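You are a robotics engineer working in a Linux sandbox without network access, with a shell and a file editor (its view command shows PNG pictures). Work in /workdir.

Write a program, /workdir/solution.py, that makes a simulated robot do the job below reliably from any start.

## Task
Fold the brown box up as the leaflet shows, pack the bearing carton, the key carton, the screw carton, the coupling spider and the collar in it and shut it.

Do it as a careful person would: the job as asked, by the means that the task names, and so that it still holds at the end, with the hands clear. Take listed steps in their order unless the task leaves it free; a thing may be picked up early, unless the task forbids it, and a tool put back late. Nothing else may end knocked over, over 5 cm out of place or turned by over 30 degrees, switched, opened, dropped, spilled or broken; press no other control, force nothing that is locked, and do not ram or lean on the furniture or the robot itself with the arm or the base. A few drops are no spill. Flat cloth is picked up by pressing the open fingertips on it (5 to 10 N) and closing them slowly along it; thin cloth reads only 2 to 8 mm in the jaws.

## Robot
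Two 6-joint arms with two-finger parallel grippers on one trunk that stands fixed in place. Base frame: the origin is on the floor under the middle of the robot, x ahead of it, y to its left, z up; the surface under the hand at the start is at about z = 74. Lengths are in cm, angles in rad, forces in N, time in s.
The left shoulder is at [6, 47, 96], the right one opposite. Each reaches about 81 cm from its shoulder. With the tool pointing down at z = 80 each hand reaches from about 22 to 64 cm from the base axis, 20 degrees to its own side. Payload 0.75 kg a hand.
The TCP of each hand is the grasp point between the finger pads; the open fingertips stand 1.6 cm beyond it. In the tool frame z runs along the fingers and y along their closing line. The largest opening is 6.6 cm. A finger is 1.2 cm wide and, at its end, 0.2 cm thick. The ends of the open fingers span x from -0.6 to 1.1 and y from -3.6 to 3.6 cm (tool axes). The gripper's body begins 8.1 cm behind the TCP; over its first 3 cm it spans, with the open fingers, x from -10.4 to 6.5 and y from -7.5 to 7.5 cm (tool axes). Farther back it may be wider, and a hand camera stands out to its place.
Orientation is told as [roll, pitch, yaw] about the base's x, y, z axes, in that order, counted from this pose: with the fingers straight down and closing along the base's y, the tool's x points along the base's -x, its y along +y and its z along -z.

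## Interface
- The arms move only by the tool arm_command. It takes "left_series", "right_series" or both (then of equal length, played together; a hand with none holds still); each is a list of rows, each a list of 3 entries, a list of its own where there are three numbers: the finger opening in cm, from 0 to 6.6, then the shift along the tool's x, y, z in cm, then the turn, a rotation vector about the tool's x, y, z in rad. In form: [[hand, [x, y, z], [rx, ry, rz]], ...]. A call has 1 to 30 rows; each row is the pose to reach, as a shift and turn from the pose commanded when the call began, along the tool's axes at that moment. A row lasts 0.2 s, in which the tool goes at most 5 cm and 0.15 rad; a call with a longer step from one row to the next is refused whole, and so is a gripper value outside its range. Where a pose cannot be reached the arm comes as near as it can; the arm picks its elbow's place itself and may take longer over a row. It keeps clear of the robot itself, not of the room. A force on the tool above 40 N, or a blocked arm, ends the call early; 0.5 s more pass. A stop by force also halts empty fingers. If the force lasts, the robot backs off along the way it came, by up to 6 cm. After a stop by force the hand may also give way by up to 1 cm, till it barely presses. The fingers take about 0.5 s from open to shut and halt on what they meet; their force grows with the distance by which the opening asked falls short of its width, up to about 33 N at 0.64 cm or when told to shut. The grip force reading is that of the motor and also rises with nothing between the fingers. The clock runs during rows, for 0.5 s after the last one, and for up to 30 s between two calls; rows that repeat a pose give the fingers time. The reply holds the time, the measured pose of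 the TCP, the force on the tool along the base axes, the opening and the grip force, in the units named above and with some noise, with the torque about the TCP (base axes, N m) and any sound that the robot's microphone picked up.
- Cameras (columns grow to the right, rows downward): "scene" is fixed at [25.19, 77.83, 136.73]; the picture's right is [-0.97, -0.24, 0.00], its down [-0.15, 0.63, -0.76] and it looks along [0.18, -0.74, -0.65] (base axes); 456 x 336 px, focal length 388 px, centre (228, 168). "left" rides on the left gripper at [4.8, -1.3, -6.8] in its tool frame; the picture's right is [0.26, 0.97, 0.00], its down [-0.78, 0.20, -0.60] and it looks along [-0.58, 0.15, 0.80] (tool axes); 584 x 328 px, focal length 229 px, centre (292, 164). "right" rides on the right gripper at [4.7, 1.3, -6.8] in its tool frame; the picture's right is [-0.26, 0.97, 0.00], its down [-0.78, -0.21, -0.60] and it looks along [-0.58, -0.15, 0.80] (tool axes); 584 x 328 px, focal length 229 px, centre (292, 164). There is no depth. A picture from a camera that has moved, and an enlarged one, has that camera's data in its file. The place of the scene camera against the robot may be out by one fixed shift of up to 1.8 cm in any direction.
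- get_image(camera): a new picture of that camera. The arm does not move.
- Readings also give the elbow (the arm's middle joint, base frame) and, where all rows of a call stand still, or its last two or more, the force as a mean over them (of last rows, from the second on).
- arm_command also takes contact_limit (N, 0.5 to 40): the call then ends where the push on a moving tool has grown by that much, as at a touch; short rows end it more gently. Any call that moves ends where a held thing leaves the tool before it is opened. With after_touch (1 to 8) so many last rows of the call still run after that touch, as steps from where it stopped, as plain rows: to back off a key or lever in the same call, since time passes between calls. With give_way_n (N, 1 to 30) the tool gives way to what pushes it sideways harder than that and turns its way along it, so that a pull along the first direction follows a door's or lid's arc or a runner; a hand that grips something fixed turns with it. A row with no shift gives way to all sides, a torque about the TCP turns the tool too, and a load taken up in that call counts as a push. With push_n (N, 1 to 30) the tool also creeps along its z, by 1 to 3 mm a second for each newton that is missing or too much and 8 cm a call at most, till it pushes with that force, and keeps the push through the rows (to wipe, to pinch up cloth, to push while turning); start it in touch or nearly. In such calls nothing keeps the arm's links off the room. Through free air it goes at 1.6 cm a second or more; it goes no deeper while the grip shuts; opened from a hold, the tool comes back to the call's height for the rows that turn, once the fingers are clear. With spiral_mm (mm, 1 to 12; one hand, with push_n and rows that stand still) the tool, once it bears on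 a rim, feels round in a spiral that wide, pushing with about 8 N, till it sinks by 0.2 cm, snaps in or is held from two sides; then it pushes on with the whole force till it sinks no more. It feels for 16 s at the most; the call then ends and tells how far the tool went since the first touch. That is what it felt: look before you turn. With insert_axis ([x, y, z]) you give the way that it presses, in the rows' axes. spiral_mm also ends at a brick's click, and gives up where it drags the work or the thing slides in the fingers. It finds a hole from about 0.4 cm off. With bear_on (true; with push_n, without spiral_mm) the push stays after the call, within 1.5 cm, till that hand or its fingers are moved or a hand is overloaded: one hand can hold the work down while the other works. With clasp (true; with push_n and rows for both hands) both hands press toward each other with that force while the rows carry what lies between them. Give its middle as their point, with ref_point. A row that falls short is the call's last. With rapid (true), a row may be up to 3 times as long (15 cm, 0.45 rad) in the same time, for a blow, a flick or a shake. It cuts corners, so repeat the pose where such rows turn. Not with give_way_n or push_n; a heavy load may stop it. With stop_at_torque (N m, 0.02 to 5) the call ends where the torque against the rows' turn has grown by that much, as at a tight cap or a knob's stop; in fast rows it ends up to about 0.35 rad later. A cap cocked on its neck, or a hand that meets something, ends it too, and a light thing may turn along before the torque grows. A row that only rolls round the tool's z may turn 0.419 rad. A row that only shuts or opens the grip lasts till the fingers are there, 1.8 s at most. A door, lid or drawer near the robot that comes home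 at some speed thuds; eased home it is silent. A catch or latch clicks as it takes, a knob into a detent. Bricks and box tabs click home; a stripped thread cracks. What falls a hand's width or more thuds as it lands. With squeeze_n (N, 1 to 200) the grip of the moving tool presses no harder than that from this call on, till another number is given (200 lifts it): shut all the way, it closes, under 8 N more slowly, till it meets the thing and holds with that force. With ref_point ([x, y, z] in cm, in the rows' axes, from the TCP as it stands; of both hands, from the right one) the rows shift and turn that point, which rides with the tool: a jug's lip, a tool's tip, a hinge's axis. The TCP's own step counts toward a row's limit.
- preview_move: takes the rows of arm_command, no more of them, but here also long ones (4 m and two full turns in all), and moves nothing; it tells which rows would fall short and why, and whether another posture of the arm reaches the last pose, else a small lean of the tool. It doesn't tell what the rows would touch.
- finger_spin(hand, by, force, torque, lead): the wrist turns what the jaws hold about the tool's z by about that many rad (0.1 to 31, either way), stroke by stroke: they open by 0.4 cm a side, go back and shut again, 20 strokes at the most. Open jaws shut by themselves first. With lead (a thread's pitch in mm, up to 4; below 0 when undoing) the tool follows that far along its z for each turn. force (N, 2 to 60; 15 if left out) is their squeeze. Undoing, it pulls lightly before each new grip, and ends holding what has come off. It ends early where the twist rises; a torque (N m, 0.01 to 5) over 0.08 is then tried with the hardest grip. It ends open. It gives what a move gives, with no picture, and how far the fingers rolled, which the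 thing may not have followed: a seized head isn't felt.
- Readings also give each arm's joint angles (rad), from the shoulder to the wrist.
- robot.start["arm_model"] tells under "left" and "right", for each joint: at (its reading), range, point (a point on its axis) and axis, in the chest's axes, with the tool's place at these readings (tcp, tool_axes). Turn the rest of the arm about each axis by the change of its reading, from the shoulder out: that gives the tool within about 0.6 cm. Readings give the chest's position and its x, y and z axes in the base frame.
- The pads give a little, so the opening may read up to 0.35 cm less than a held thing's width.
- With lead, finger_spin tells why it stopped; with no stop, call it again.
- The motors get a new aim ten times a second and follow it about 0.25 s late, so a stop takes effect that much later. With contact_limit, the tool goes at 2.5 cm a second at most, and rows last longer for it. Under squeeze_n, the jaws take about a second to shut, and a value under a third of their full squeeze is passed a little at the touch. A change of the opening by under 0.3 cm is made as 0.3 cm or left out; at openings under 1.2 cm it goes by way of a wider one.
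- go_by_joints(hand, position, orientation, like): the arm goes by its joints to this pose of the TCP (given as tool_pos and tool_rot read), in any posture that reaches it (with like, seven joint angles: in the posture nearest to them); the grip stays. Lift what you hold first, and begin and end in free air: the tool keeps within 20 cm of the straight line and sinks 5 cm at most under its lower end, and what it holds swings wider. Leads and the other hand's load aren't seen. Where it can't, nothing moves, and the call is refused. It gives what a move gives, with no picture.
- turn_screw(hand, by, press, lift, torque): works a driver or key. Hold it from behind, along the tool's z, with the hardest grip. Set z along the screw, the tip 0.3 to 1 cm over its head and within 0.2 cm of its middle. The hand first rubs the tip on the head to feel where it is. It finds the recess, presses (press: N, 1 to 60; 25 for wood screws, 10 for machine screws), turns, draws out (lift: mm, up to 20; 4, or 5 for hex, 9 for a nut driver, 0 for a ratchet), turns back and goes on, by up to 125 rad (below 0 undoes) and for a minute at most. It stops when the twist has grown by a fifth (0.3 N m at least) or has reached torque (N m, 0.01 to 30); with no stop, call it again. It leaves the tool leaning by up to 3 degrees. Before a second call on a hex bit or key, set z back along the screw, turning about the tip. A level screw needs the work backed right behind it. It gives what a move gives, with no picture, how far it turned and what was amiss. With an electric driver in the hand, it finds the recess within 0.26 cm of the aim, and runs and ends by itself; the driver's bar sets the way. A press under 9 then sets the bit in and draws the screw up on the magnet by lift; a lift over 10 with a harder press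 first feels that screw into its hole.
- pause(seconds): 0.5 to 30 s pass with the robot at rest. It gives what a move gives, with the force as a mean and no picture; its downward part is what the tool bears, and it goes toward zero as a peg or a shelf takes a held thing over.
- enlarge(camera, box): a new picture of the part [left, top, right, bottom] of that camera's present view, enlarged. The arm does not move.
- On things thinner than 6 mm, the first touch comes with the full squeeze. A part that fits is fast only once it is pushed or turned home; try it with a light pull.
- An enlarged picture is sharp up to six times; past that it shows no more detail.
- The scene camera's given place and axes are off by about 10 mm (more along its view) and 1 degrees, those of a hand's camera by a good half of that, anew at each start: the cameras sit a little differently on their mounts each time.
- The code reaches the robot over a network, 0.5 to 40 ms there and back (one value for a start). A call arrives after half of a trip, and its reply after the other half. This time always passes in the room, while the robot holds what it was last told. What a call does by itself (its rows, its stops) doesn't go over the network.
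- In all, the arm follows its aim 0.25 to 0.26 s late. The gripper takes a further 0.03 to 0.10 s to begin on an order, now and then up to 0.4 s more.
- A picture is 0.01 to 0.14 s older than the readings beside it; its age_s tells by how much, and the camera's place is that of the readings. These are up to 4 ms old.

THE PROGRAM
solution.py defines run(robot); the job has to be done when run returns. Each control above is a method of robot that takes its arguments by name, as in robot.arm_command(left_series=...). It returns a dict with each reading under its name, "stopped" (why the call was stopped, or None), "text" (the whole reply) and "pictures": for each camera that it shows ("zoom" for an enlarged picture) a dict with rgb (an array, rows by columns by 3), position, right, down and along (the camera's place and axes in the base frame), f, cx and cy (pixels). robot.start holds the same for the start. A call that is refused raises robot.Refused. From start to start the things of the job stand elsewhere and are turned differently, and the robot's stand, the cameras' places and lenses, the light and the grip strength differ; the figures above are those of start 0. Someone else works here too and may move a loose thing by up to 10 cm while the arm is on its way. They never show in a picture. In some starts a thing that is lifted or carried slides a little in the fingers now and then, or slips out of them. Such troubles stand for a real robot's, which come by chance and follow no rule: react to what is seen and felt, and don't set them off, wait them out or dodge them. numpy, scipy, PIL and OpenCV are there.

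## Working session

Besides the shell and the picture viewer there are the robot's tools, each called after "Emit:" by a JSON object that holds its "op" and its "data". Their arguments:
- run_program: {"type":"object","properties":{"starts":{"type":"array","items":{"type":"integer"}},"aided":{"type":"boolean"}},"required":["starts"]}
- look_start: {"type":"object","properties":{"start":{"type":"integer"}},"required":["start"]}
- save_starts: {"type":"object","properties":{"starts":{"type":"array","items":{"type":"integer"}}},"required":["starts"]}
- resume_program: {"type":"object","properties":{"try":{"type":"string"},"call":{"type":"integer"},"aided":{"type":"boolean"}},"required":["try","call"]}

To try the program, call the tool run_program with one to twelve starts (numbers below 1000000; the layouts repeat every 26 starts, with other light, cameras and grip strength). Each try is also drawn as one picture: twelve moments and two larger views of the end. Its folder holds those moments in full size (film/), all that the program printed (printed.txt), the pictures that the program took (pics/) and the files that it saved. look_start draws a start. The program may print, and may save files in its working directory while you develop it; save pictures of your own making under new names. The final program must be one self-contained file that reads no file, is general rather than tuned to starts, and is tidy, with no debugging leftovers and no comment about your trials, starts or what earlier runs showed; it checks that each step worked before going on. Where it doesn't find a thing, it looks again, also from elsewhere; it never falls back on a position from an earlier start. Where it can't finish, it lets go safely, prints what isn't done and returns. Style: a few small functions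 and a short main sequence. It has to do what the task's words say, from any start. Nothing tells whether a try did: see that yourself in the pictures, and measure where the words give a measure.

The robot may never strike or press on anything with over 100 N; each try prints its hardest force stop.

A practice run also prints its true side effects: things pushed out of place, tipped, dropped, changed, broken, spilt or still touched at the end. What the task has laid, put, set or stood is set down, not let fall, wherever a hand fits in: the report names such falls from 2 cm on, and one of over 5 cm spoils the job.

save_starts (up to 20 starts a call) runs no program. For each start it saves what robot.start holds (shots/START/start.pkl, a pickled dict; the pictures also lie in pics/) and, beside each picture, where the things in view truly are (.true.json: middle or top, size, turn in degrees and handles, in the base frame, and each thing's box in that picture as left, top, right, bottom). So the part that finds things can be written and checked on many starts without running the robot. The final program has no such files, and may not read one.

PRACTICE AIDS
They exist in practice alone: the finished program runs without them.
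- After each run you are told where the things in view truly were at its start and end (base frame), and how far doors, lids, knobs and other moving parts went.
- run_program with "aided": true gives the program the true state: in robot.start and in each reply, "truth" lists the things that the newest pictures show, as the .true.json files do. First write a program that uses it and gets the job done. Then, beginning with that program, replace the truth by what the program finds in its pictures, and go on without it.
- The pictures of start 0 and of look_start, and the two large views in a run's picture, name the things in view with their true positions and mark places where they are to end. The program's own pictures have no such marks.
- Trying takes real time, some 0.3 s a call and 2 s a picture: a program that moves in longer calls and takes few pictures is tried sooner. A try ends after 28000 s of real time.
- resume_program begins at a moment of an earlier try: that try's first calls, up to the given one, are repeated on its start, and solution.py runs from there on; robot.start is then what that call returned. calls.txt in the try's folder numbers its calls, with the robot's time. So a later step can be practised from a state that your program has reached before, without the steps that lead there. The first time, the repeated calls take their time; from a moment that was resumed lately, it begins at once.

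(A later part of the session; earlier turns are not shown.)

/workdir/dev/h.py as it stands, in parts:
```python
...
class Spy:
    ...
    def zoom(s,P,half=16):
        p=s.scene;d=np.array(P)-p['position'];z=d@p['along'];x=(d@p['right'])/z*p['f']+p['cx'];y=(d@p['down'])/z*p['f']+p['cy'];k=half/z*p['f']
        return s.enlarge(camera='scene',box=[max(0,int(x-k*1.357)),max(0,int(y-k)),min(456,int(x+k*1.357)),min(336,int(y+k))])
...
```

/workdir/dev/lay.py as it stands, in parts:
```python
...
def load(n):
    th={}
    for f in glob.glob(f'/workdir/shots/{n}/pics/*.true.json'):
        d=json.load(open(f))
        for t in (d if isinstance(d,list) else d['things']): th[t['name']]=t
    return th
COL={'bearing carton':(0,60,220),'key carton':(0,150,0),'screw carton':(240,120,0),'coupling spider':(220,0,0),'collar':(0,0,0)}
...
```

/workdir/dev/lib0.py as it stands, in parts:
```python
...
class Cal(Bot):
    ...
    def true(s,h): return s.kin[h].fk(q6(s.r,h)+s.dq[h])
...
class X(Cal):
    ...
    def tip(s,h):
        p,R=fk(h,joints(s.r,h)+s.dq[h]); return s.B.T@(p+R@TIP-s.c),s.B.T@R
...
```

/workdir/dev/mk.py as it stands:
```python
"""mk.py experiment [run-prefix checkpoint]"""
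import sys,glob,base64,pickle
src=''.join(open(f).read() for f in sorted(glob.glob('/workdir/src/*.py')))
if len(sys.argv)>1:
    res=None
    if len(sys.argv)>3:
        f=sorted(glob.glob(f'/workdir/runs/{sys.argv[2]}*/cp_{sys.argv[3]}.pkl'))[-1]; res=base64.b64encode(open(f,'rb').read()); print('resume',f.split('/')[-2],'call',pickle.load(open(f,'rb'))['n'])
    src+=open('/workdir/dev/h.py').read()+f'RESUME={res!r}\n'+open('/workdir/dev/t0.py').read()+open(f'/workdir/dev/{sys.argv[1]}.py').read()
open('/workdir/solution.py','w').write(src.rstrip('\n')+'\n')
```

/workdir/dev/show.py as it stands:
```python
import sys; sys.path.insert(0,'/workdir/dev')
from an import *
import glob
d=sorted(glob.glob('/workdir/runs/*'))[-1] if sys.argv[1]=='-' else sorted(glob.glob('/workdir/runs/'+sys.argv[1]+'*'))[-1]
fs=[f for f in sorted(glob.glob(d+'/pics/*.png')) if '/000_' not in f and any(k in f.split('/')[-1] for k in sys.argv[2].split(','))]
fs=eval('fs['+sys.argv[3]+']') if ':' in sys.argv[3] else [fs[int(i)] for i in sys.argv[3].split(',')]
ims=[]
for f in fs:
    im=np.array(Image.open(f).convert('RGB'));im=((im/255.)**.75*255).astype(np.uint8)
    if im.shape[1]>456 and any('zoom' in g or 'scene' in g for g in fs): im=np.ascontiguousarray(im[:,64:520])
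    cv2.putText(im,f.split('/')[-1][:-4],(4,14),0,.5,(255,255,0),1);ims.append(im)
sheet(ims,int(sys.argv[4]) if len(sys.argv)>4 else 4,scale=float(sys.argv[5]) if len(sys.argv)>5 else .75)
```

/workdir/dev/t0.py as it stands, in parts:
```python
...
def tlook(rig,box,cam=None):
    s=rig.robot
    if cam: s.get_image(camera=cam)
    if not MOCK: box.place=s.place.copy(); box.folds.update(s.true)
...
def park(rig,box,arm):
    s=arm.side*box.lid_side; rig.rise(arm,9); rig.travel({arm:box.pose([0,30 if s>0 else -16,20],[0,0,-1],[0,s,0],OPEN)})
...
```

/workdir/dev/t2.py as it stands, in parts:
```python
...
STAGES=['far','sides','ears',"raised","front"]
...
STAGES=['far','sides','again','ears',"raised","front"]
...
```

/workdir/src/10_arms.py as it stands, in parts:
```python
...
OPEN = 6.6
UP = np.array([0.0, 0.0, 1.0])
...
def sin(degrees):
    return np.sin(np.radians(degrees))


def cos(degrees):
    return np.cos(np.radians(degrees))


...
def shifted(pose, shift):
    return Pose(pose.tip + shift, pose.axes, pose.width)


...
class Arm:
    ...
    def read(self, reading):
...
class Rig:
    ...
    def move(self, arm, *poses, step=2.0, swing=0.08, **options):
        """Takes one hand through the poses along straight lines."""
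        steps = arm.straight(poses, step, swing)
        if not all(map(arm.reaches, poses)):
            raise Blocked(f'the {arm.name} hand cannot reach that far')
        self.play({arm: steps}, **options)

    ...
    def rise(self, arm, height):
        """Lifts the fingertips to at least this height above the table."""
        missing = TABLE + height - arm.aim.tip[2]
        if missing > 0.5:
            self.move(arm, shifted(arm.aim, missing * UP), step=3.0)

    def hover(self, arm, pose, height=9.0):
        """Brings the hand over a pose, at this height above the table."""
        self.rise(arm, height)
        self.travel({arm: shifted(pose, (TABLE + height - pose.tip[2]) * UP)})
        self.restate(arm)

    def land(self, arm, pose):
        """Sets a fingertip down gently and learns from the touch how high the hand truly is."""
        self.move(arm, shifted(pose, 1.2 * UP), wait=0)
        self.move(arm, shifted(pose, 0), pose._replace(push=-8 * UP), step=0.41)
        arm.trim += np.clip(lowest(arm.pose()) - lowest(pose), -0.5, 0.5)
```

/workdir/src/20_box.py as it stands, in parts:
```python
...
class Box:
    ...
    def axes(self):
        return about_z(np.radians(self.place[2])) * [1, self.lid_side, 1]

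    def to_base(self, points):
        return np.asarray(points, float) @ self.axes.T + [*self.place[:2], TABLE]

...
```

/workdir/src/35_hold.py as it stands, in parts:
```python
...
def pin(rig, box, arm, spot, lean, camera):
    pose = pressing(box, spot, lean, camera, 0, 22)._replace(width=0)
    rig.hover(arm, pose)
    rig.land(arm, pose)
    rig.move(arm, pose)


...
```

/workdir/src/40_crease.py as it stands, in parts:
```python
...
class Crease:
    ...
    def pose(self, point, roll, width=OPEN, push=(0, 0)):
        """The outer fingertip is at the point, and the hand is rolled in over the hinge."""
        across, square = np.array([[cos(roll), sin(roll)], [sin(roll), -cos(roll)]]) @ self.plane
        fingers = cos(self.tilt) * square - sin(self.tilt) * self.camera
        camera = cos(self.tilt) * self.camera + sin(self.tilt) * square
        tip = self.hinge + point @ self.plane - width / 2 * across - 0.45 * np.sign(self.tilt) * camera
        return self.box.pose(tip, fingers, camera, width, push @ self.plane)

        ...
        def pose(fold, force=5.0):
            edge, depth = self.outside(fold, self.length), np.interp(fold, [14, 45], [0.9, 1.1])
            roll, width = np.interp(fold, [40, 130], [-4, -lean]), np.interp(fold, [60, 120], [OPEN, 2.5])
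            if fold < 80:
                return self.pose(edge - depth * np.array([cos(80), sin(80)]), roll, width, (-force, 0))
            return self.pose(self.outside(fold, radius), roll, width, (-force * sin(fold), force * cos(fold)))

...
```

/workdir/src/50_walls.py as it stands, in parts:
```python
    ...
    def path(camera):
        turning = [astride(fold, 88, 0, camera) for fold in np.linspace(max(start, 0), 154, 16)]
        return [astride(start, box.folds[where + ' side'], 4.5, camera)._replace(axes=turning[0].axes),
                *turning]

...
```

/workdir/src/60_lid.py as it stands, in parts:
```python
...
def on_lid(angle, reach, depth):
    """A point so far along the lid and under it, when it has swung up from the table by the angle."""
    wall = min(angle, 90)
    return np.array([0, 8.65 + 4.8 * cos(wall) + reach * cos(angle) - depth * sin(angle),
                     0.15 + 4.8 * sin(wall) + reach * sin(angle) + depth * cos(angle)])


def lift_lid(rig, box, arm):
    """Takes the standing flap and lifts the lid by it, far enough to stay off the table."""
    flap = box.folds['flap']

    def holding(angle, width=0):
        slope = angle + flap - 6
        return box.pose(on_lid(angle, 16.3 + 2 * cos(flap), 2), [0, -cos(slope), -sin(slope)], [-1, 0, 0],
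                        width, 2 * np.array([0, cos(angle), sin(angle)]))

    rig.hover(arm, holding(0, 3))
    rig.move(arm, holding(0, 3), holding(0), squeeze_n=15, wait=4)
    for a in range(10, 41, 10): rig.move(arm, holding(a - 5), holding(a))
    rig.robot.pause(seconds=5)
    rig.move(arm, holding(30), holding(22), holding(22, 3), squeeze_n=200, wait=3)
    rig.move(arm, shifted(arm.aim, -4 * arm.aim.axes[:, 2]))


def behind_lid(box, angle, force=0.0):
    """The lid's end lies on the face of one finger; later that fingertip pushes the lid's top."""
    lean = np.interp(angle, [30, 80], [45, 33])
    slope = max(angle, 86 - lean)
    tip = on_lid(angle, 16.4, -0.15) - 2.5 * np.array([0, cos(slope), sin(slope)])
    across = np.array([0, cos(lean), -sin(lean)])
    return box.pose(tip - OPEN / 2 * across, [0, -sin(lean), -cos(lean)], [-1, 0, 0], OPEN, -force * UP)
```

Emit:
{"op": "resume_program", "data": {"try": "061_start17", "call": 503, "aided": true}}

```text
start 17: the program ran to its end; ended at 1134 s after 47 calls; force stops 0; side effects: none; picture: runs/062_start17/film.png
truly, at the start (base frame, cm): brown box middle [34.8, 2.0, 74.1], turned 2.0 degrees; bearing carton middle [59.6, 17.3, 74.9], turned -93.0 degrees; brown box inside top [34.8, 2.2, 74.3], turned 2.0 degrees; key carton middle [54.4, 9.2, 74.9], turned -106.0 degrees; screw carton middle [57.0, -0.6, 75.0], turned 59.0 degrees; coupling spider middle [59.1, -12.1, 74.8], turned 162.0 degrees; collar middle [57.5, -25.2, 74.8], turned -1.0 degrees; brown box inner wall middle [35.5, -14.5, 74.1], turned to 0.0 degrees (shut 90.0, open 0.0); brown box wall top middle [35.4, -11.8, 74.1], turned to -0.0 degrees (shut 90.0, open 0.0); brown box front wall middle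 [35.2, -9.0, 74.1], turned to -0.0 degrees (shut 90.0, open 0.0); brown box left front ear middle [24.7, -9.7, 74.1], turned to -0.0 degrees (shut 90.0, open 0.0); brown box lid middle [33.8, 23.6, 74.1], turned to 0.0 degrees (shut 90.0, open 0.0); brown box back wall middle [34.3, 13.1, 74.1], turned to -0.0 degrees (shut 90.0, open 0.0); brown box right front ear middle [45.8, -8.7, 74.1], turned to -0.0 degrees (shut 90.0, open 0.0); brown box right lid wing middle [43.4, 24.4, 74.1], turned to 0.0 degrees (shut 90.0, open 0.0); brown box right back ear middle [44.8, 13.5, 74.1], turned to 0.0 degrees (shut 90.0, open 0.0)
truly, at the end (base frame, cm): brown box middle [36.3, -4.7, 74.1], turned -2.0 degrees; bearing carton middle [59.6, 17.3, 74.9], turned -93.0 degrees; brown box inside top [36.3, -4.5, 74.3], turned -2.0 degrees; key carton middle [54.5, 9.2, 74.9], turned -106.0 degrees; screw carton middle [57.0, -0.6, 75.0], turned 59.0 degrees; coupling spider middle [59.1, -12.1, 74.8], turned 162.0 degrees; collar middle [57.5, -25.2, 74.8], turned -1.0 degrees; brown box lid flap middle [37.5, 24.4, 78.8], turned to 95.1 degrees (shut 90.0, open 0.0); brown box wall top middle [35.9, -13.0, 79.0], turned to 90.0 degrees (shut 90.0, open 0.0); brown box front wall middle [35.9, -13.4, 76.6], turned to 89.4 degrees (shut 90.0, open 0.0); brown box inner wall middle [36.0, -12.7, 76.6], turned to 89.2 degrees (shut 90.0, open 0.0); brown box right front ear middle [41.2, -13.3, 76.6], turned to 89.6 degrees (shut 90.0, open 0.0); brown box right lid wing middle [45.0, 16.5, 77.7], turned to 88.2 degrees (shut 90.0, open 0.0); brown box left lid wing middle [29.6, 17.2, 77.7], turned to 91.7 degrees (shut 90.0, open 0.0); brown box lid middle [37.2, 16.8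, 75.8], turned to 2.4 degrees (shut 90.0, open 0.0); yellow hex key middle [30.5, 41.5, 80.0], turned -90.0 degrees
truly, parts that move: brown box inner wall turns from 90 (shut) to 0 (open) degrees: 0 at the start, 0 to 89.2 on the way, 89.2 at the end; brown box wall top turns from 90 (shut) to 0 (open) degrees: -0 at the start, -0 to 90.1 on the way, 90 at the end; brown box front wall turns from 90 (shut) to 0 (open) degrees: -0 at the start, -0 to 89.4 on the way, 89.4 at the end; brown box left front ear turns from 90 (shut) to 0 (open) degrees: -0 at the start, -0 to -0 on the way, -0 at the end; brown box lid turns from 90 (shut) to 0 (open) degrees: 0 at the start, -0.1 to 17.2 on the way, 2.4 at the end; brown box back wall turns from 90 (shut) to 0 (open) degrees: -0 at the start, -0 to 5.7 on the way, 5.7 at the end; brown box right front ear turns from 90 (shut) to 0 (open) degrees: -0 at the start, -0 to 89.6 on the way, 89.6 at the end; brown box right lid wing turns from 90 (shut) to 0 (open) degrees: 0 at the start, 0 to 88.3 on the way, 88.2 at the end
```

```bash
cd /workdir && ./o "" 330; python dev/show.py - zoom : 3 1
```

```text
{'far side', 'front wall', 'wall top', 'inner wall', 'far wing', 'near back ear', 'near side', 'back wall', 'floor', 'far back ear'}
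507 lift_lid l e[0.1 0.3 -0.0] F[2 -2 4] w0.22 g16 flap=96
508 lift_lid l e[0.2 0.3 0.0] F[-4 5 0] w0.22 g16 lid=5
509 lift_lid l e[0.2 0.4 -0.1] F[-4 5 1] w0.22 g15 lid=10
510 lift_lid l e[0.1 0.4 0.0] F[-6 7 -1] w0.22 g15 lid=14
511 lift_lid l e[0.0 0.3 0.0] F[-8 10 0] w0.22 g16 lid=17
513 lift_lid l e[0.2 0.1 -0.0] F[5 -6 -2] w3.02 g0 lid=2
514 lift_lid l e[-0.0 0.1 -0.2] F[-0 1 -4] w3.02 g0 bw=5
518 s_lid l e[0.1 0.0 0.0] F[0 0 1] w6.61 g0 
519 s_lid l e[-0.0 0.1 0.0] F[-1 1 -4] w6.61 g0 
520 s_lid l e[-0.0 0.2 0.0] F[-0 0 -4] w6.61 g0 
521 s_lid l e[-0.1 0.1 -0.0] F[-1 1 -4] w6.61 g0 
522 s_lid l e[0.0 0.2 -0.1] F[-6 5 -1] w6.61 g0 
523 s_lid l e[-0.0 0.2 -0.1] F[-5 5 -1] w6.61 g0 
524 s_lid l e[-0.1 0.2 -0.1] F[-5 5 -1] w6.61 g0 
525 s_lid l e[-0.0 0.2 -0.2] F[-5 5 -2] w6.61 g0 
526 s_lid l e[-0.1 0.2 -0.2] F[-5 6 -1] w6.61 g0 
527 s_lid l e[-0.1 0.1 -0.3] F[-6 8 -1] w6.61 g0 
{'far side', 'front wall', 'wall top', 'inner wall', 'near back ear', 'near side', 'far front ear', 'back wall', 'floor', 'far back ear'}
530 s_lid r e[0.1 0.0 0.3] F[4 2 -3] w0.00 g18 
531 s_lid l e[-0.0 0.2 -0.3] F[-5 7 -1] w6.61 g0 
532 s_lid l e[0.0 0.2 -0.3] F[-6 8 -2] w6.61 g0 
533 s_lid l e[-0.0 0.3 -0.3] F[-7 8 -1] w6.61 g0 
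534 s_lid l e[-0.1 0.3 -0.3] F[-7 8 -1] w6.61 g0 
535 s_lid l e[-0.0 0.2 -0.4] F[-5 8 0] w6.61 g0 
536 s_lid l e[0.0 0.2 -0.3] F[-6 9 0] w6.61 g0 
537 s_lid l e[0.0 0.2 -0.3] F[-6 8 0] w6.61 g0 
538 s_lid l e[0.0 0.2 -0.3] F[-6 9 -0] w6.61 g0 
539 s_lid l e[0.1 0.3 -0.3] F[-6 9 0] w6.61 g0 
540 s_lid l e[0.1 0.3 -0.4] F[-6 10 1] w6.61 g0 
541 s_lid l e[0.0 0.3 -0.3] F[-6 9 1] w6.61 g0 
542 s_lid l e[-0.1 0.2 -0.4] F[-6 8 1] w6.61 g0 
543 s_lid l e[-0.1 0.2 -0.3] F[-6 8 2] w6.61 g0 
544 s_lid l e[-0.0 0.1 -0.2] F[-3 3 2] w6.61 g0 
545 s_lid l e[-0.4 0.9 -3.0] F[-0 1 2] w6.61 g0 
{'inner wall': 89.2, 'wall top': 90.0, 'front wall': 89.4, 'near front ear': 89.6, 'lid': 2.3, 'back wall': 5.7, 'far front ear': 89.6, 'far wing': 88.2, 'far back ear': 88.0, 'flap': 95.1, 'near wing': 91.7, 'far side': 89.5, 'near side': 89.5, 'near back ear': 87.7}
{'inner wall': 89.2, 'wall top': 90.0, 'front wall': 89.4, 'near front ear': 89.6, 'lid': 2.4, 'back wall': 5.7, 'far front ear': 89.6, 'far wing': 88.2, 'far back ear': 88.0, 'flap': 95.1, 'near wing': 91.7, 'far side': 89.5, 'near side': 89.5, 'near back ear': 87.7}
CHECKPOINT lid 550
```

View /workdir/view/a.png

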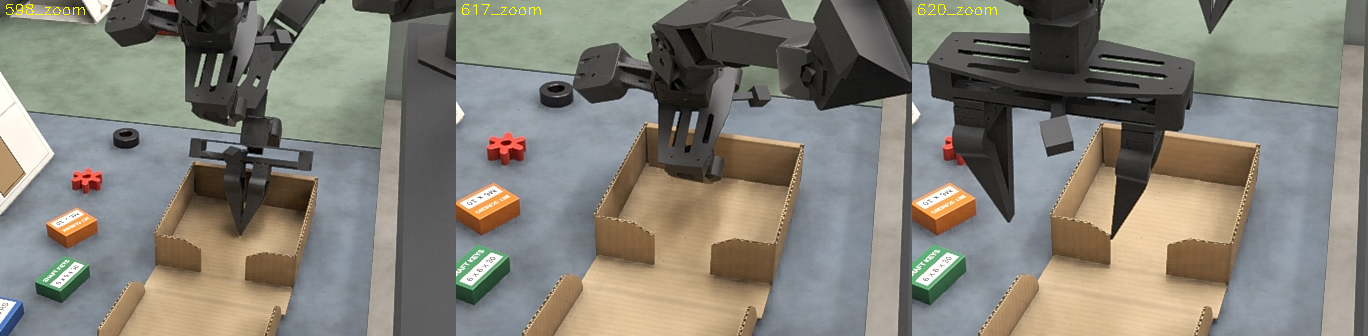

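```bash
cd /workdir && cat > /tmp/q.py <<'E'
import sys; sys.path[:0]=['/workdir','/workdir/dev']
from lay import *
import json,glob
A={}
for n in range(26):
    for f in glob.glob(f'/workdir/shots/{n}/pics/*.true.json'):
        d=json.load(open(f))
        for t in (d if isinstance(d,list) else d['things']):
            if t['name'].startswith('brown box') or t['name'] in COL or t['name'].startswith('goal'): continue
            c=t.get('centre',t.get('top'))
            if abs(c[1])<60 and c[0]<80: A.setdefault((t['name'],tuple(np.round(c,0)),tuple(t.get('size',[])),round(t.get('yaw',0))),set()).add(n)
for k,v in sorted(A.items()):
    if 'eaflet' not in k[0]: print(k[0],*[float(x) for x in k[1]],k[2],k[3],len(v))
print([(tuple(int(x) for x in k[1]),k[3]) for k in A if 'eaflet' in k[0]],[k[2] for k in A if 'eaflet' in k[0]][:1])
E
python /tmp/q.py | head -60
```

```text
key block 30.0 42.0 76.0 (6.0, 6.0, 4.2) -90 1
small drill bush 40.0 41.0 76.0 (1.8, 1.8, 2.2) -90 1
small drill bush 45.0 41.0 76.0 (1.8, 1.8, 2.2) -90 1
yellow hex key 30.0 32.0 80.0 (7.2, 1.6, 10.8) -90 2
yellow hex key 30.0 42.0 80.0 (7.2, 1.6, 10.8) -90 3
yellow hex key 30.0 52.0 80.0 (7.2, 1.6, 10.8) -90 1
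[] []
```

```bash
cd /workdir && python - <<'E'
s=open('src/60_lid.py').read()
a=s.index("def lift_lid"); b=s.index("def behind_lid")
s=s[:a]+s[b:]
s=s.replace("[30, 80], [45, 33]","[0, 20, 40, 80], [36, 45, 45, 33]")
s=s.replace("    across = np","    tip[2] = max(tip[2], 0.1)\n    across = np").replace("- 2.5 * np.array","- np.interp(angle, [0, 25], [1.0, 2.5]) * np.array")
open('src/60_lid.py','w').write(s)
E
cat >> dev/t2.py <<'E'
STAGES[-1:]=['up','lid']
def s_up(rig,box,back,front):
    spy=rig.robot
    tlook(rig,box,'scene')
    p=shifted(behind_lid(box,0),box.axes@[0,1.5,0])
    rig.hover(back,p,12); rig.land(back,shifted(p,-.05*UP)); rig.move(back,p,shifted(p,box.axes@[0,-2,0]),step=.4)
    for a in [3,6,*range(10,111,10)]:
        rig.move(back,behind_lid(box,a),step=1)
        if a in(20,50,80): tlook(rig,box,'scene'); print(spy.true['back wall'],spy.true['lid'],spy.fresh&{'lid','back wall'})
    spy.zoom(box.to_base([0,0,8]),20); tlook(rig,box,'scene'); print(spy.fresh)
    rig.move(front,shifted(front.aim,UP),shifted(front.aim,box.axes@[0,-5.5,7]),shifted(front.aim,box.axes@[0,-24,9]))
def s_lid(rig,box,back,front):
    spy=rig.robot
    for a in range(115,181,5): rig.move(back,behind_lid(box,a),step=1)
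    rig.move(back,behind_lid(box,180,6)); spy.pause(seconds=12);  spy.zoom(box.to_base([0,0,4]),16); print(spy.true)
    rig.rise(back,12); park(rig,box,back); spy.zoom(box.to_base([0,0,4]),16); print(spy.true)
E
python dev/mk.py t2 061 ready;python dev/mock.py 17 | grep "^call\|FAIL\|Error"
```

```text
resume 061_start17 call 503
```

Emit:
{"op": "resume_program", "data": {"try": "061_start17", "call": 503, "aided": true}}

```text
start 17: the program ran to its end; ended at 1119 s after 45 calls; force stops 0; side effects: none; picture: runs/063_start17/film.png
truly, at the start (base frame, cm): brown box middle [34.8, 2.0, 74.1], turned 2.0 degrees; bearing carton middle [59.6, 17.3, 74.9], turned -93.0 degrees; brown box inside top [34.8, 2.2, 74.3], turned 2.0 degrees; key carton middle [54.4, 9.2, 74.9], turned -106.0 degrees; screw carton middle [57.0, -0.6, 75.0], turned 59.0 degrees; coupling spider middle [59.1, -12.1, 74.8], turned 162.0 degrees; collar middle [57.5, -25.2, 74.8], turned -1.0 degrees; brown box inner wall middle [35.5, -14.5, 74.1], turned to 0.0 degrees (shut 90.0, open 0.0); brown box wall top middle [35.4, -11.8, 74.1], turned to -0.0 degrees (shut 90.0, open 0.0); brown box front wall middle [35.2, -9.0, 74.1], turned to -0.0 degrees (shut 90.0, open 0.0); brown box left front ear middle [24.7, -9.7, 74.1], turned to -0.0 degrees (shut 90.0, open 0.0); brown box lid middle [33.8, 23.6, 74.1], turned to 0.0 degrees (shut 90.0, open 0.0); brown box back wall middle [34.3, 13.1, 74.1], turned to -0.0 degrees (shut 90.0, open 0.0); brown box right front ear middle [45.8, -8.7, 74.1], turned to -0.0 degrees (shut 90.0, open 0.0); brown box right lid wing middle [43.4, 24.4, 74.1], turned to 0.0 degrees (shut 90.0, open 0.0); brown box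 right back ear middle [44.8, 13.5, 74.1], turned to 0.0 degrees (shut 90.0, open 0.0)
truly, at the end (base frame, cm): brown box middle [36.4, -4.8, 74.2], turned -3.0 degrees; bearing carton middle [59.6, 17.3, 74.9], turned -93.0 degrees; brown box inside top [36.4, -4.6, 74.3], turned -3.0 degrees; key carton middle [54.5, 9.2, 74.9], turned -106.0 degrees; screw carton middle [57.0, -0.6, 75.0], turned 59.0 degrees; coupling spider middle [59.1, -12.1, 74.8], turned 162.0 degrees; collar middle [57.5, -25.2, 74.8], turned -1.0 degrees; brown box lid flap middle [38.0, 22.7, 81.6], turned to 102.2 degrees (shut 90.0, open 0.0); brown box wall top middle [35.9, -13.2, 79.0], turned to 90.0 degrees (shut 90.0, open 0.0); brown box front wall middle [35.9, -13.5, 76.6], turned to 89.4 degrees (shut 90.0, open 0.0); brown box inner wall middle [36.0, -12.8, 76.6], turned to 89.2 degrees (shut 90.0, open 0.0); brown box right front ear middle [41.2, -13.4, 76.6], turned to 89.6 degrees (shut 90.0, open 0.0); brown box right lid wing middle [45.4, 15.4, 78.9], turned to 88.2 degrees (shut 90.0, open 0.0); brown box lid middle [37.6, 16.2, 77.1], turned to 21.0 degrees (shut 90.0, open 0.0); brown box left lid wing middle [30.0, 16.3, 78.9], turned to 91.7 degrees (shut 90.0, open 0.0); yellow hex key middle [30.5, 41.5, 80.0], turned -90.0 degrees
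truly, parts that move: brown box inner wall turns from 90 (shut) to 0 (open) degrees: 0 at the start, 0 to 89.2 on the way, 89.2 at the end; brown box wall top turns from 90 (shut) to 0 (open) degrees: -0 at the start, -0 to 90.1 on the way, 90 at the end; brown box front wall turns from 90 (shut) to 0 (open) degrees: -0 at the start, -0 to 89.4 on the way, 89.4 at the end; brown box left front ear turns from 90 (shut) to 0 (open) degrees: -0 at the start, -0 to -0 on the way, -0 at the end; brown box lid turns from 90 (shut) to 0 (open) degrees: 0 at the start, -0.1 to 64.6 on the way, 21 at the end; brown box back wall turns from 90 (shut) to 0 (open) degrees: -0 at the start, -0 to 0.1 on the way, -0 at the end; brown box right front ear turns from 90 (shut) to 0 (open) degrees: -0 at the start, -0 to 89.6 on the way, 89.6 at the end; brown box right lid wing turns from 90 (shut) to 0 (open) degrees: 0 at the start, 0 to 88.2 on the way, 88.2 at the end
```

```bash
cd /workdir && ./o "" 330; python dev/show.py - zoom : 3 1
```

```text
509 s_up l e[0.3 0.5 -0.0] F[-6 5 4] w6.61 g0 
510 s_up l e[0.3 0.1 0.0] F[1 2 2] w6.61 g0 
511 s_up l e[0.3 0.3 -0.0] F[4 0 -5] w6.61 g0 
512 s_up l e[0.3 0.6 -0.2] F[3 4 -4] w6.61 g0 lid=4
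513 s_up l e[0.6 1.4 -0.2] F[1 9 -0] w6.61 g0 lid=14
0.1 13.9 {'lid'}
515 s_up l e[0.6 1.3 -0.0] F[-6 11 3] w6.61 g0 lid=33 @36.6 -4.7 -3.2
516 s_up l e[0.5 0.7 0.3] F[-4 6 1] w6.61 g0 lid=49
517 s_up l e[0.4 0.4 0.1] F[0 2 -3] w6.61 g0 lid=58
0.1 57.5 {'lid'}
519 s_up l e[-0.0 0.2 -0.1] F[-6 5 -0] w6.61 g0 lid=65
520 s_up l e[-0.0 0.2 -0.2] F[-6 4 -1] w6.61 g0 
521 s_up l e[-0.1 0.2 -0.2] F[-6 4 -2] w6.61 g0 
0.1 64.6 {'back wall'}
523 s_up l e[0.0 0.3 -0.3] F[-5 6 -1] w6.61 g0 lid=21
524 s_up l e[0.0 0.3 -0.3] F[-7 6 -2] w6.61 g0 
525 s_up l e[0.1 0.2 -0.3] F[-6 6 -1] w6.61 g0 
{'back wall', 'far back ear', 'inner wall', 'front wall', 'far side', 'floor', 'near side', 'far front ear', 'near back ear', 'wall top'}
528 s_up r e[0.2 0.0 0.2] F[4 2 -2] w0.00 g19 
CHECKPOINT up 528
529 s_lid l e[-0.0 0.2 -0.3] F[-6 7 -1] w6.61 g0 
530 s_lid l e[-0.0 0.3 -0.4] F[-5 9 -1] w6.61 g0 
531 s_lid l e[-0.0 0.2 -0.4] F[-6 8 -0] w6.61 g0 
532 s_lid l e[-0.0 0.2 -0.4] F[-6 8 -1] w6.61 g0 
533 s_lid l e[-0.0 0.2 -0.4] F[-6 8 -1] w6.61 g0 
534 s_lid l e[-0.0 0.2 -0.4] F[-6 9 -1] w6.61 g0 
535 s_lid l e[0.0 0.2 -0.3] F[-5 7 0] w6.61 g0 
536 s_lid l e[0.1 0.3 -0.4] F[-6 9 0] w6.61 g0 
537 s_lid l e[0.1 0.3 -0.4] F[-7 10 -0] w6.61 g0 
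538 s_lid l e[0.1 0.2 -0.4] F[-6 9 1] w6.61 g0 
539 s_lid l e[0.0 0.2 -0.4] F[-6 10 1] w6.61 g0 
540 s_lid l e[0.1 0.2 -0.4] F[-6 10 1] w6.61 g0 
541 s_lid l e[0.1 0.2 -0.4] F[-7 9 1] w6.61 g0 
542 s_lid l e[0.2 -0.0 0.1] F[1 1 1] w6.61 g0 
543 s_lid l e[-0.0 0.5 -1.6] F[2 -1 2] w6.61 g0 
{'inner wall': 89.2, 'wall top': 90.0, 'front wall': 89.4, 'near front ear': 89.6, 'lid': 20.7, 'back wall': -0.0, 'far front ear': 89.6, 'far wing': 88.2, 'far back ear': 88.0, 'flap': 102.4, 'near wing': 91.7, 'far side': 89.5, 'near side': 89.5, 'near back ear': 87.8}
{'inner wall': 89.2, 'wall top': 90.0, 'front wall': 89.4, 'near front ear': 89.6, 'lid': 21.0, 'back wall': -0.0, 'far front ear': 89.6, 'far wing': 88.2, 'far back ear': 88.0, 'flap': 102.2, 'near wing': 91.7, 'far side': 89.5, 'near side': 89.5, 'near back ear': 87.8}
CHECKPOINT lid 548
```

View /workdir/view/a.png

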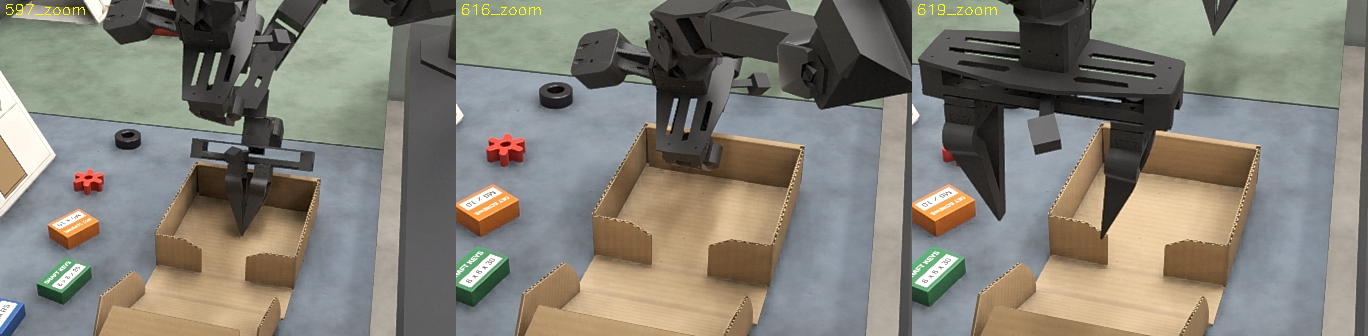

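```bash
cd /workdir && python - <<'E'
s=open('src/60_lid.py').read()
b=s.index("def behind_lid")
s=s[:b]+'''def raise_back(rig, box, arm):
    """Lifts back wall and lid by the rear of a wing, far enough to stay up."""
    def holding(angle, width=0):
        return box.pose(on_lid(angle, 6.0, 2.0) - [7.7, 0, 0], [0, sin(angle / 4), -cos(angle / 4)],
                        [0, 1, 0], width, 3 * np.array([0, cos(angle + 45), sin(angle + 45)]) * (angle > 0))

    rig.hover(arm, holding(0, 3))
    rig.move(arm, holding(0, 3), holding(0), squeeze_n=15, wait=4)
    for a in range(20, 61, 20): rig.move(arm, *map(holding, range(a - 15, a + 1, 5)))
    rig.robot.pause(seconds=5)
    rig.move(arm, holding(48), holding(36), holding(36, 3), squeeze_n=200, wait=3)


def behind_lid(box, angle, force=0.0):
    """One fingertip behind the lid, with the lid's end between the open fingers."""
    lean = np.interp(angle, [40, 90], [50, 33])
    tip = on_lid(angle, np.interp(angle, [30, 180], [10.0, 14.0]), -0.15)
    across = np.array([0, cos(lean), -sin(lean)])
    return box.pose(tip - OPEN / 2 * across, [0, -sin(lean), -cos(lean)], [-1, 0, 0], OPEN, -force * UP)
'''
open('src/60_lid.py','w').write(s)
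E
cat >> dev/t2.py <<'E'
def s_up(rig,box,back,front):
    spy=rig.robot
    tlook(rig,box,'scene')
    raise_back(rig,box,back)
    p=behind_lid(box,22); q=shifted(p,-10*p.axes[:,2])
    rig.hover(back,q,19); tlook(rig,box,'scene'); rig.move(back,q,p)
    for a in [*range(30,111,10)]:
        rig.move(back,behind_lid(box,a),step=1)
        if a in(30,50,80): tlook(rig,box,'scene'); print(spy.true['back wall'],spy.true['lid'],spy.fresh&{'lid','back wall'})
    spy.zoom(box.to_base([0,0,8]),20); tlook(rig,box,'scene'); print(spy.fresh)
    rig.move(front,shifted(front.aim,UP),shifted(front.aim,box.axes@[0,-5.5,7]),shifted(front.aim,box.axes@[0,-24,9]))
E
python dev/mk.py t2 061 ready;python dev/mock.py 17 | grep "^call\|FAIL\|Error"
```

```text
resume 061_start17 call 503
```

Emit:
{"op": "resume_program", "data": {"try": "061_start17", "call": 503, "aided": true}}

```text
start 17: the program ran to its end; ended at 1130 s after 49 calls; force stops 0; side effects: none; picture: runs/064_start17/film.png
truly, at the start (base frame, cm): brown box middle [34.8, 2.0, 74.1], turned 2.0 degrees; bearing carton middle [59.6, 17.3, 74.9], turned -93.0 degrees; brown box inside top [34.8, 2.2, 74.3], turned 2.0 degrees; key carton middle [54.4, 9.2, 74.9], turned -106.0 degrees; screw carton middle [57.0, -0.6, 75.0], turned 59.0 degrees; coupling spider middle [59.1, -12.1, 74.8], turned 162.0 degrees; collar middle [57.5, -25.2, 74.8], turned -1.0 degrees; brown box inner wall middle [35.5, -14.5, 74.1], turned to 0.0 degrees (shut 90.0, open 0.0); brown box wall top middle [35.4, -11.8, 74.1], turned to -0.0 degrees (shut 90.0, open 0.0); brown box front wall middle [35.2, -9.0, 74.1], turned to -0.0 degrees (shut 90.0, open 0.0); brown box left front ear middle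 [24.7, -9.7, 74.1], turned to -0.0 degrees (shut 90.0, open 0.0); brown box lid middle [33.8, 23.6, 74.1], turned to 0.0 degrees (shut 90.0, open 0.0); brown box back wall middle [34.3, 13.1, 74.1], turned to -0.0 degrees (shut 90.0, open 0.0); brown box right front ear middle [45.8, -8.7, 74.1], turned to -0.0 degrees (shut 90.0, open 0.0); brown box right lid wing middle [43.4, 24.4, 74.1], turned to 0.0 degrees (shut 90.0, open 0.0); brown box right back ear middle [44.8, 13.5, 74.1], turned to 0.0 degrees (shut 90.0, open 0.0)
truly, at the end (base frame, cm): brown box middle [36.3, -4.7, 74.1], turned -2.0 degrees; bearing carton middle [59.6, 17.3, 74.9], turned -93.0 degrees; brown box inside top [36.3, -4.5, 74.3], turned -2.0 degrees; key carton middle [54.5, 9.2, 74.9], turned -106.0 degrees; screw carton middle [57.0, -0.6, 75.0], turned 59.0 degrees; coupling spider middle [59.1, -12.1, 74.8], turned 162.0 degrees; collar middle [57.5, -25.2, 74.8], turned -1.0 degrees; brown box lid flap middle [37.4, 23.4, 81.4], turned to 102.7 degrees (shut 90.0, open 0.0); brown box wall top middle [36.0, -13.0, 79.0], turned to 90.0 degrees (shut 90.0, open 0.0); brown box front wall middle [36.0, -13.3, 76.6], turned to 89.4 degrees (shut 90.0, open 0.0); brown box inner wall middle [36.0, -12.6, 76.6], turned to 89.1 degrees (shut 90.0, open 0.0); brown box right front ear middle [41.2, -13.2, 76.6], turned to 89.6 degrees (shut 90.0, open 0.0); brown box right lid wing middle [44.9, 16.0, 79.5], turned to 88.2 degrees (shut 90.0, open 0.0); brown box left lid wing middle [29.4, 16.6, 79.5], turned to 90.1 degrees (shut 90.0, open 0.0); brown box lid middle [37.1, 16.5, 77.6], turned to -2.7 degrees (shut 90.0, open 0.0); yellow hex key middle [30.5, 41.5, 80.0],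 turned -90.0 degrees
truly, parts that move: brown box inner wall turns from 90 (shut) to 0 (open) degrees: 0 at the start, 0 to 89.1 on the way, 89.1 at the end; brown box wall top turns from 90 (shut) to 0 (open) degrees: -0 at the start, -0 to 90.1 on the way, 90 at the end; brown box front wall turns from 90 (shut) to 0 (open) degrees: -0 at the start, -0 to 89.4 on the way, 89.4 at the end; brown box left front ear turns from 90 (shut) to 0 (open) degrees: -0 at the start, -0 to -0 on the way, -0 at the end; brown box lid turns from 90 (shut) to 0 (open) degrees: 0 at the start, -4.4 to 0 on the way, -2.7 at the end; brown box back wall turns from 90 (shut) to 0 (open) degrees: -0 at the start, -0 to 59.4 on the way, 17.2 at the end; brown box right front ear turns from 90 (shut) to 0 (open) degrees: -0 at the start, -0 to 89.6 on the way, 89.6 at the end; brown box right lid wing turns from 90 (shut) to 0 (open) degrees: 0 at the start, 0 to 88.2 on the way, 88.2 at the end
```

```bash
cd /workdir && ./o "" 330; python dev/show.py - zoom : 3 1
```

```text
507 raise_back l e[-0.1 -0.1 0.1] F[1 -0 7] w0.22 g16 
508 raise_back l e[-0.1 0.2 -0.3] F[-2 -1 -7] w0.22 g15 lid=-3 nwg=90
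509 raise_back l e[-0.1 0.2 -0.1] F[-4 7 -2] w0.22 g15 
510 raise_back l e[-0.1 0.3 -0.1] F[-5 10 -3] w0.22 g15 bw=59
512 raise_back l e[0.2 -0.1 0.3] F[4 -7 -1] w3.05 g0 
517 s_up l e[0.0 0.0 0.0] F[-3 3 3] w6.61 g0 bw=20 flap=110
518 s_up l e[0.0 0.1 0.0] F[-0 1 -4] w6.61 g0 flap=103
20.0 -3.3 {'lid'}
520 s_up l e[0.0 0.2 -0.0] F[0 1 -4] w6.61 g0 
521 s_up l e[-0.1 0.1 -0.1] F[-0 1 -4] w6.61 g0 bw=16
16.1 -3.3 {'lid', 'back wall'}
523 s_up l e[0.0 0.2 -0.1] F[-0 -0 -5] w6.61 g0 
524 s_up l e[-0.0 0.2 -0.1] F[-5 4 -1] w6.61 g0 
525 s_up l e[-0.1 0.2 -0.1] F[-4 4 -1] w6.61 g0 
16.1 -3.3 {'back wall'}
527 s_up l e[-0.0 0.2 -0.2] F[-5 6 -0] w6.61 g0 
528 s_up l e[0.0 0.3 -0.2] F[-6 7 -0] w6.61 g0 
529 s_up l e[0.0 0.2 -0.3] F[-5 6 -0] w6.61 g0 
{'far front ear', 'near side', 'floor', 'far side', 'inner wall', 'back wall', 'far back ear', 'wall top', 'front wall', 'near back ear'}
532 s_up r e[0.1 0.0 0.2] F[4 1 -3] w0.00 g18 
CHECKPOINT up 532
533 s_lid l e[-0.0 0.2 -0.3] F[-6 7 -1] w6.61 g0 
534 s_lid l e[-0.1 0.2 -0.2] F[-5 8 -1] w6.61 g0 
535 s_lid l e[-0.1 0.2 -0.3] F[-6 7 -1] w6.61 g0 
536 s_lid l e[-0.1 0.2 -0.3] F[-6 8 -0] w6.61 g0 
537 s_lid l e[0.0 0.2 -0.4] F[-6 8 -1] w6.61 g0 
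538 s_lid l e[-0.0 0.3 -0.3] F[-6 8 -1] w6.61 g0 
539 s_lid l e[0.0 0.1 -0.3] F[-7 8 -1] w6.61 g0 
540 s_lid l e[0.0 0.2 -0.4] F[-5 9 1] w6.61 g0 
541 s_lid l e[0.1 0.2 -0.4] F[-6 9 1] w6.61 g0 
542 s_lid l e[-0.0 0.3 -0.4] F[-7 9 1] w6.61 g0 
543 s_lid l e[0.0 0.3 -0.3] F[-7 10 1] w6.61 g0 
544 s_lid l e[0.1 0.2 -0.4] F[-3 6 0] w6.61 g0 
545 s_lid l e[0.0 0.3 -0.3] F[-6 10 1] w6.61 g0 
546 s_lid l e[-0.1 0.3 -0.4] F[-7 9 2] w6.61 g0 
547 s_lid l e[-0.1 0.5 -1.5] F[1 -2 3] w6.61 g0 
{'inner wall': 89.1, 'wall top': 90.0, 'front wall': 89.4, 'near front ear': 89.6, 'lid': -3.3, 'back wall': 17.2, 'far front ear': 89.6, 'far wing': 88.2, 'far back ear': 88.0, 'flap': 102.8, 'near wing': 90.1, 'far side': 89.5, 'near side': 89.5, 'near back ear': 87.7}
{'inner wall': 89.1, 'wall top': 90.0, 'front wall': 89.4, 'near front ear': 89.6, 'lid': -2.7, 'back wall': 17.2, 'far front ear': 89.6, 'far wing': 88.2, 'far back ear': 88.0, 'flap': 102.7, 'near wing': 90.1, 'far side': 89.5, 'near side': 89.5, 'near back ear': 87.7}
CHECKPOINT lid 552
```

View /workdir/view/a.png

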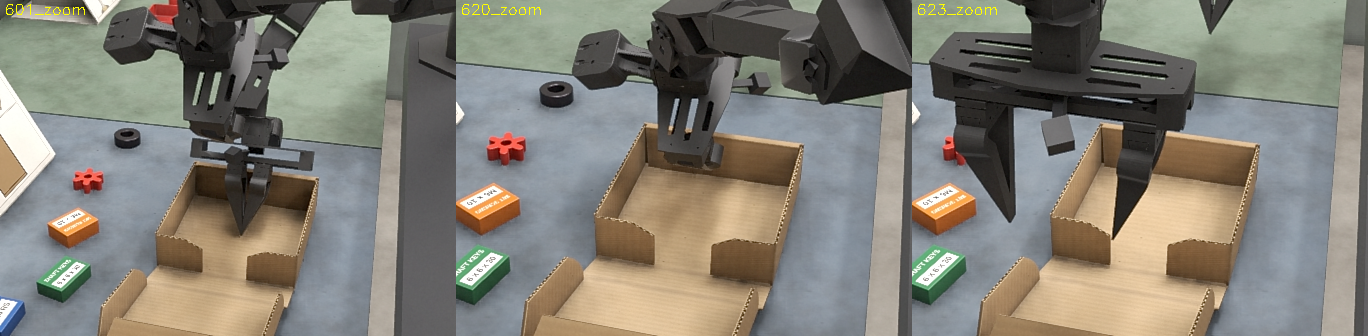

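```bash
cd /workdir && python - <<'E'
s=open('src/60_lid.py').read()
s=s.replace("    tip = on_lid(angle, np.interp(angle, [30, 180], [10.0, 14.0]), -0.15)\n","""    slope, depth = max(angle, 86 - lean), np.interp(angle, [10, 50, 180], [6.5, 4.5, 2.4])
    tip = on_lid(angle, 16.4, -0.15) - depth * np.array([0, cos(slope), sin(slope)])
    tip[2] = max(tip[2], 0.5)
""")
open('src/60_lid.py','w').write(s)
E
cat >> dev/t2.py <<'E'
STAGES[-1:]=['up2','lid']
def s_up2(rig,box,back,front):
    spy=rig.robot
    park(rig,box,back)
    pin(rig,box,front,(0,0),30,1); tlook(rig,box)
    p=behind_lid(box,8); q=shifted(p,box.axes@[0,8,0])
    rig.hover(back,q,16); tlook(rig,box,'scene'); rig.move(back,q,p)
    for a in [14,*range(20,111,10)]:
        rig.move(back,behind_lid(box,a),step=1)
        if a in(30,50,80): tlook(rig,box,'scene'); print(spy.true['back wall'],spy.true['lid'],spy.fresh&{'lid','back wall'})
    spy.zoom(box.to_base([0,0,8]),20); tlook(rig,box,'scene'); print(spy.fresh)
    rig.move(front,shifted(front.aim,UP),shifted(front.aim,box.axes@[0,-5.5,7]),shifted(front.aim,box.axes@[0,-24,9]))
E
python dev/mk.py t2 064 up;python dev/mock.py 17 | grep "^call\|FAIL\|Error"
```

```text
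resume 064_start17 call 532
```

Emit:
{"op": "resume_program", "data": {"try": "064_start17", "call": 532, "aided": true}}

```text
start 17: the program ran to its end; ended at 1172 s after 47 calls; force stops 0; side effects: none; picture: runs/065_start17/film.png
truly, at the start (base frame, cm): brown box middle [34.8, 2.0, 74.1], turned 2.0 degrees; bearing carton middle [59.6, 17.3, 74.9], turned -93.0 degrees; brown box inside top [34.8, 2.2, 74.3], turned 2.0 degrees; key carton middle [54.4, 9.2, 74.9], turned -106.0 degrees; screw carton middle [57.0, -0.6, 75.0], turned 59.0 degrees; coupling spider middle [59.1, -12.1, 74.8], turned 162.0 degrees; collar middle [57.5, -25.2, 74.8], turned -1.0 degrees; brown box inner wall middle [35.5, -14.5, 74.1], turned to 0.0 degrees (shut 90.0, open 0.0); brown box wall top middle [35.4, -11.8, 74.1], turned to -0.0 degrees (shut 90.0, open 0.0); brown box front wall middle [35.2, -9.0, 74.1], turned to -0.0 degrees (shut 90.0, open 0.0); brown box left front ear middle [24.7, -9.7, 74.1], turned to -0.0 degrees (shut 90.0, open 0.0); brown box lid middle [33.8, 23.6, 74.1], turned to 0.0 degrees (shut 90.0, open 0.0); brown box back wall middle [34.3, 13.1, 74.1], turned to -0.0 degrees (shut 90.0, open 0.0); brown box right front ear middle [45.8, -8.7, 74.1], turned to -0.0 degrees (shut 90.0, open 0.0); brown box right lid wing middle [43.4, 24.4, 74.1], turned to 0.0 degrees (shut 90.0, open 0.0); brown box right back ear middle [44.8, 13.5, 74.1], turned to 0.0 degrees (shut 90.0, open 0.0)
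truly, at the end (base frame, cm): brown box middle [35.2, -28.7, 74.1], turned -3.0 degrees; bearing carton middle [59.6, 17.3, 74.9], turned -93.0 degrees; key carton middle [54.5, 9.2, 74.9], turned -106.0 degrees; screw carton middle [57.0, -0.6, 75.0], turned 59.0 degrees; coupling spider middle [59.1, -12.1, 74.8], turned 162.0 degrees; collar middle [57.5, -25.2, 74.8], turned -1.0 degrees; brown box wall top middle [34.6, -37.0, 79.0], turned to 89.9 degrees (shut 90.0, open 0.0); brown box inner wall middle [34.7, -36.6, 76.6], turned to 89.2 degrees (shut 90.0, open 0.0); brown box front wall middle [34.6, -37.3, 76.6], turned to 89.4 degrees (shut 90.0, open 0.0); brown box left side middle [27.0, -28.2, 76.6], turned to 89.5 degrees (shut 90.0, open 0.0); brown box right side middle [43.3, -29.2, 76.6], turned to 89.5 degrees (shut 90.0, open 0.0); brown box right front ear middle [39.9, -37.3, 76.6], turned to 89.6 degrees (shut 90.0, open 0.0); brown box left back ear middle [30.2, -19.9, 76.6], turned to 88.1 degrees (shut 90.0, open 0.0); brown box right back ear middle [41.1, -20.6, 76.6], turned to 88.3 degrees (shut 90.0, open 0.0); brown box back wall middle [35.8, -18.0, 75.4], turned to 32.4 degrees (shut 90.0, open 0.0); brown box lid middle [36.3, -9.3, 81.4], turned to 2.2 degrees (shut 90.0, open 0.0)
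truly, parts that move: brown box inner wall turns from 90 (shut) to 0 (open) degrees: 0 at the start, 0 to 89.2 on the way, 89.2 at the end; brown box wall top turns from 90 (shut) to 0 (open) degrees: -0 at the start, -0 to 90.1 on the way, 89.9 at the end; brown box front wall turns from 90 (shut) to 0 (open) degrees: -0 at the start, -0 to 89.4 on the way, 89.4 at the end; brown box left front ear turns from 90 (shut) to 0 (open) degrees: -0 at the start, -0 to -0 on the way, -0 at the end; brown box lid turns from 90 (shut) to 0 (open) degrees: 0 at the start, -4.4 to 18 on the way, 2.2 at the end; brown box back wall turns from 90 (shut) to 0 (open) degrees: -0 at the start, -0 to 90.5 on the way, 32.4 at the end; brown box right front ear turns from 90 (shut) to 0 (open) degrees: -0 at the start, -0 to 89.6 on the way, 89.6 at the end; brown box right lid wing turns from 90 (shut) to 0 (open) degrees: 0 at the start, 0 to 88.2 on the way, 88.1 at the end
```

```bash
cd /workdir && ./o "" 330; python dev/show.py - zoom : 3 1
```

```text
538 pin r e[-0.2 0.1 -0.1] F[-4 -4 30] w0.00 g18 
542 s_up2 l e[0.1 0.1 -0.0] F[-4 1 3] w6.61 g0 
543 s_up2 l e[0.2 0.0 0.0] F[-1 1 -4] w6.61 g0 
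544 s_up2 l e[0.3 -0.0 0.1] F[2 0 -4] w6.61 g0 
545 s_up2 l e[0.1 0.1 0.0] F[-1 1 -5] w6.61 g0 lid=0
17.5 0.2 {'lid'}
547 s_up2 l e[0.0 0.1 0.0] F[-0 1 -5] w6.61 g0 lid=2
548 s_up2 l e[-0.0 0.2 -0.1] F[-0 1 -5] w6.61 g0 lid=4
17.5 4.2 {'lid'}
550 s_up2 l e[0.1 0.2 -0.1] F[-1 1 -4] w6.61 g0 lid=6
551 s_up2 l e[0.1 0.3 -0.2] F[-5 4 -1] w6.61 g0 
552 s_up2 l e[0.1 0.4 -0.3] F[-5 5 -1] w6.61 g0 lid=8 bw=72
72.5 8.3 {'back wall', 'lid'}
554 s_up2 l e[0.1 0.3 -0.3] F[-6 6 -2] w6.61 g0 bw=83
555 s_up2 l e[0.1 0.4 -0.3] F[-6 6 -0] w6.61 g0 bw=90
556 s_up2 l e[0.2 0.5 -0.4] F[-6 8 -0] w6.61 g0 lid=18
{'flap', 'floor', 'far wing', 'back wall', 'far front ear', 'lid', 'inner wall', 'near side', 'far side', 'wall top'}
559 s_up2 r e[0.1 0.0 0.4] F[4 3 -2] w0.00 g19 lid=7 @35.6 -16.6 -2.8
CHECKPOINT up2 559
560 s_lid l e[-0.0 0.2 -0.3] F[-5 7 -0] w6.61 g0 bw=57 @35.5 -18.3 -2.8
561 s_lid l e[0.0 0.3 -0.3] F[-6 7 -0] w6.61 g0 @35.4 -19.8 -3.0
562 s_lid l e[0.1 0.3 -0.4] F[-6 7 -2] w6.61 g0 @35.3 -21.1 -3.5
563 s_lid l e[0.0 0.3 -0.4] F[-6 8 -1] w6.61 g0 bw=53 @35.3 -22.2 -3.2
564 s_lid l e[0.0 0.3 -0.3] F[-6 8 -1] w6.61 g0 @35.2 -23.1 -3.4
565 s_lid l e[-0.0 0.3 -0.4] F[-6 9 -1] w6.61 g0 bw=51 @35.2 -23.8 -3.4
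566 s_lid l e[0.1 0.3 -0.3] F[-6 8 0] w6.61 g0 @35.2 -24.3 -3.4
567 s_lid l e[0.1 0.3 -0.4] F[-6 8 0] w6.61 g0 @35.1 -24.8 -3.9
568 s_lid l e[0.1 0.3 -0.4] F[-5 9 1] w6.61 g0 @35.1 -25.1 -3.9
569 s_lid l e[0.1 0.3 -0.4] F[-6 10 1] w6.61 g0 bw=46
570 s_lid l e[0.1 0.3 -0.4] F[-7 9 2] w6.61 g0 lid=5 bw=42 @35.0 -26.8 -3.9
571 s_lid l e[0.1 0.3 -0.4] F[-6 9 2] w6.61 g0 bw=38 @35.0 -28.3 -4.1
572 s_lid l e[0.1 0.3 -0.3] F[-6 9 1] w6.61 g0 bw=34 flap=108 @34.9 -29.6 -3.9
573 s_lid l e[0.1 0.3 -0.3] F[-6 9 1] w6.61 g0 bw=31 flap=110 @34.8 -30.7 -4.1
574 s_lid l e[-0.1 0.7 -1.9] F[-4 5 2] w6.61 g0 flap=113 @34.7 -31.5 -4.1 tilt4
{'inner wall': 89.2, 'wall top': 89.9, 'front wall': 89.4, 'near front ear': 89.6, 'lid': 3.1, 'back wall': 29.6, 'far front ear': 89.6, 'far wing': 88.1, 'far back ear': 88.4, 'flap': 113.6, 'near wing': 90.0, 'far side': 89.5, 'near side': 89.5, 'near back ear': 88.2}
{'inner wall': 89.2, 'wall top': 89.9, 'front wall': 89.4, 'near front ear': 89.6, 'lid': 2.2, 'back wall': 32.4, 'far front ear': 89.6, 'far wing': 88.1, 'far back ear': 88.3, 'flap': 103.1, 'near wing': 90.0, 'far side': 89.5, 'near side': 89.5, 'near back ear': 88.1}
CHECKPOINT lid 579
```

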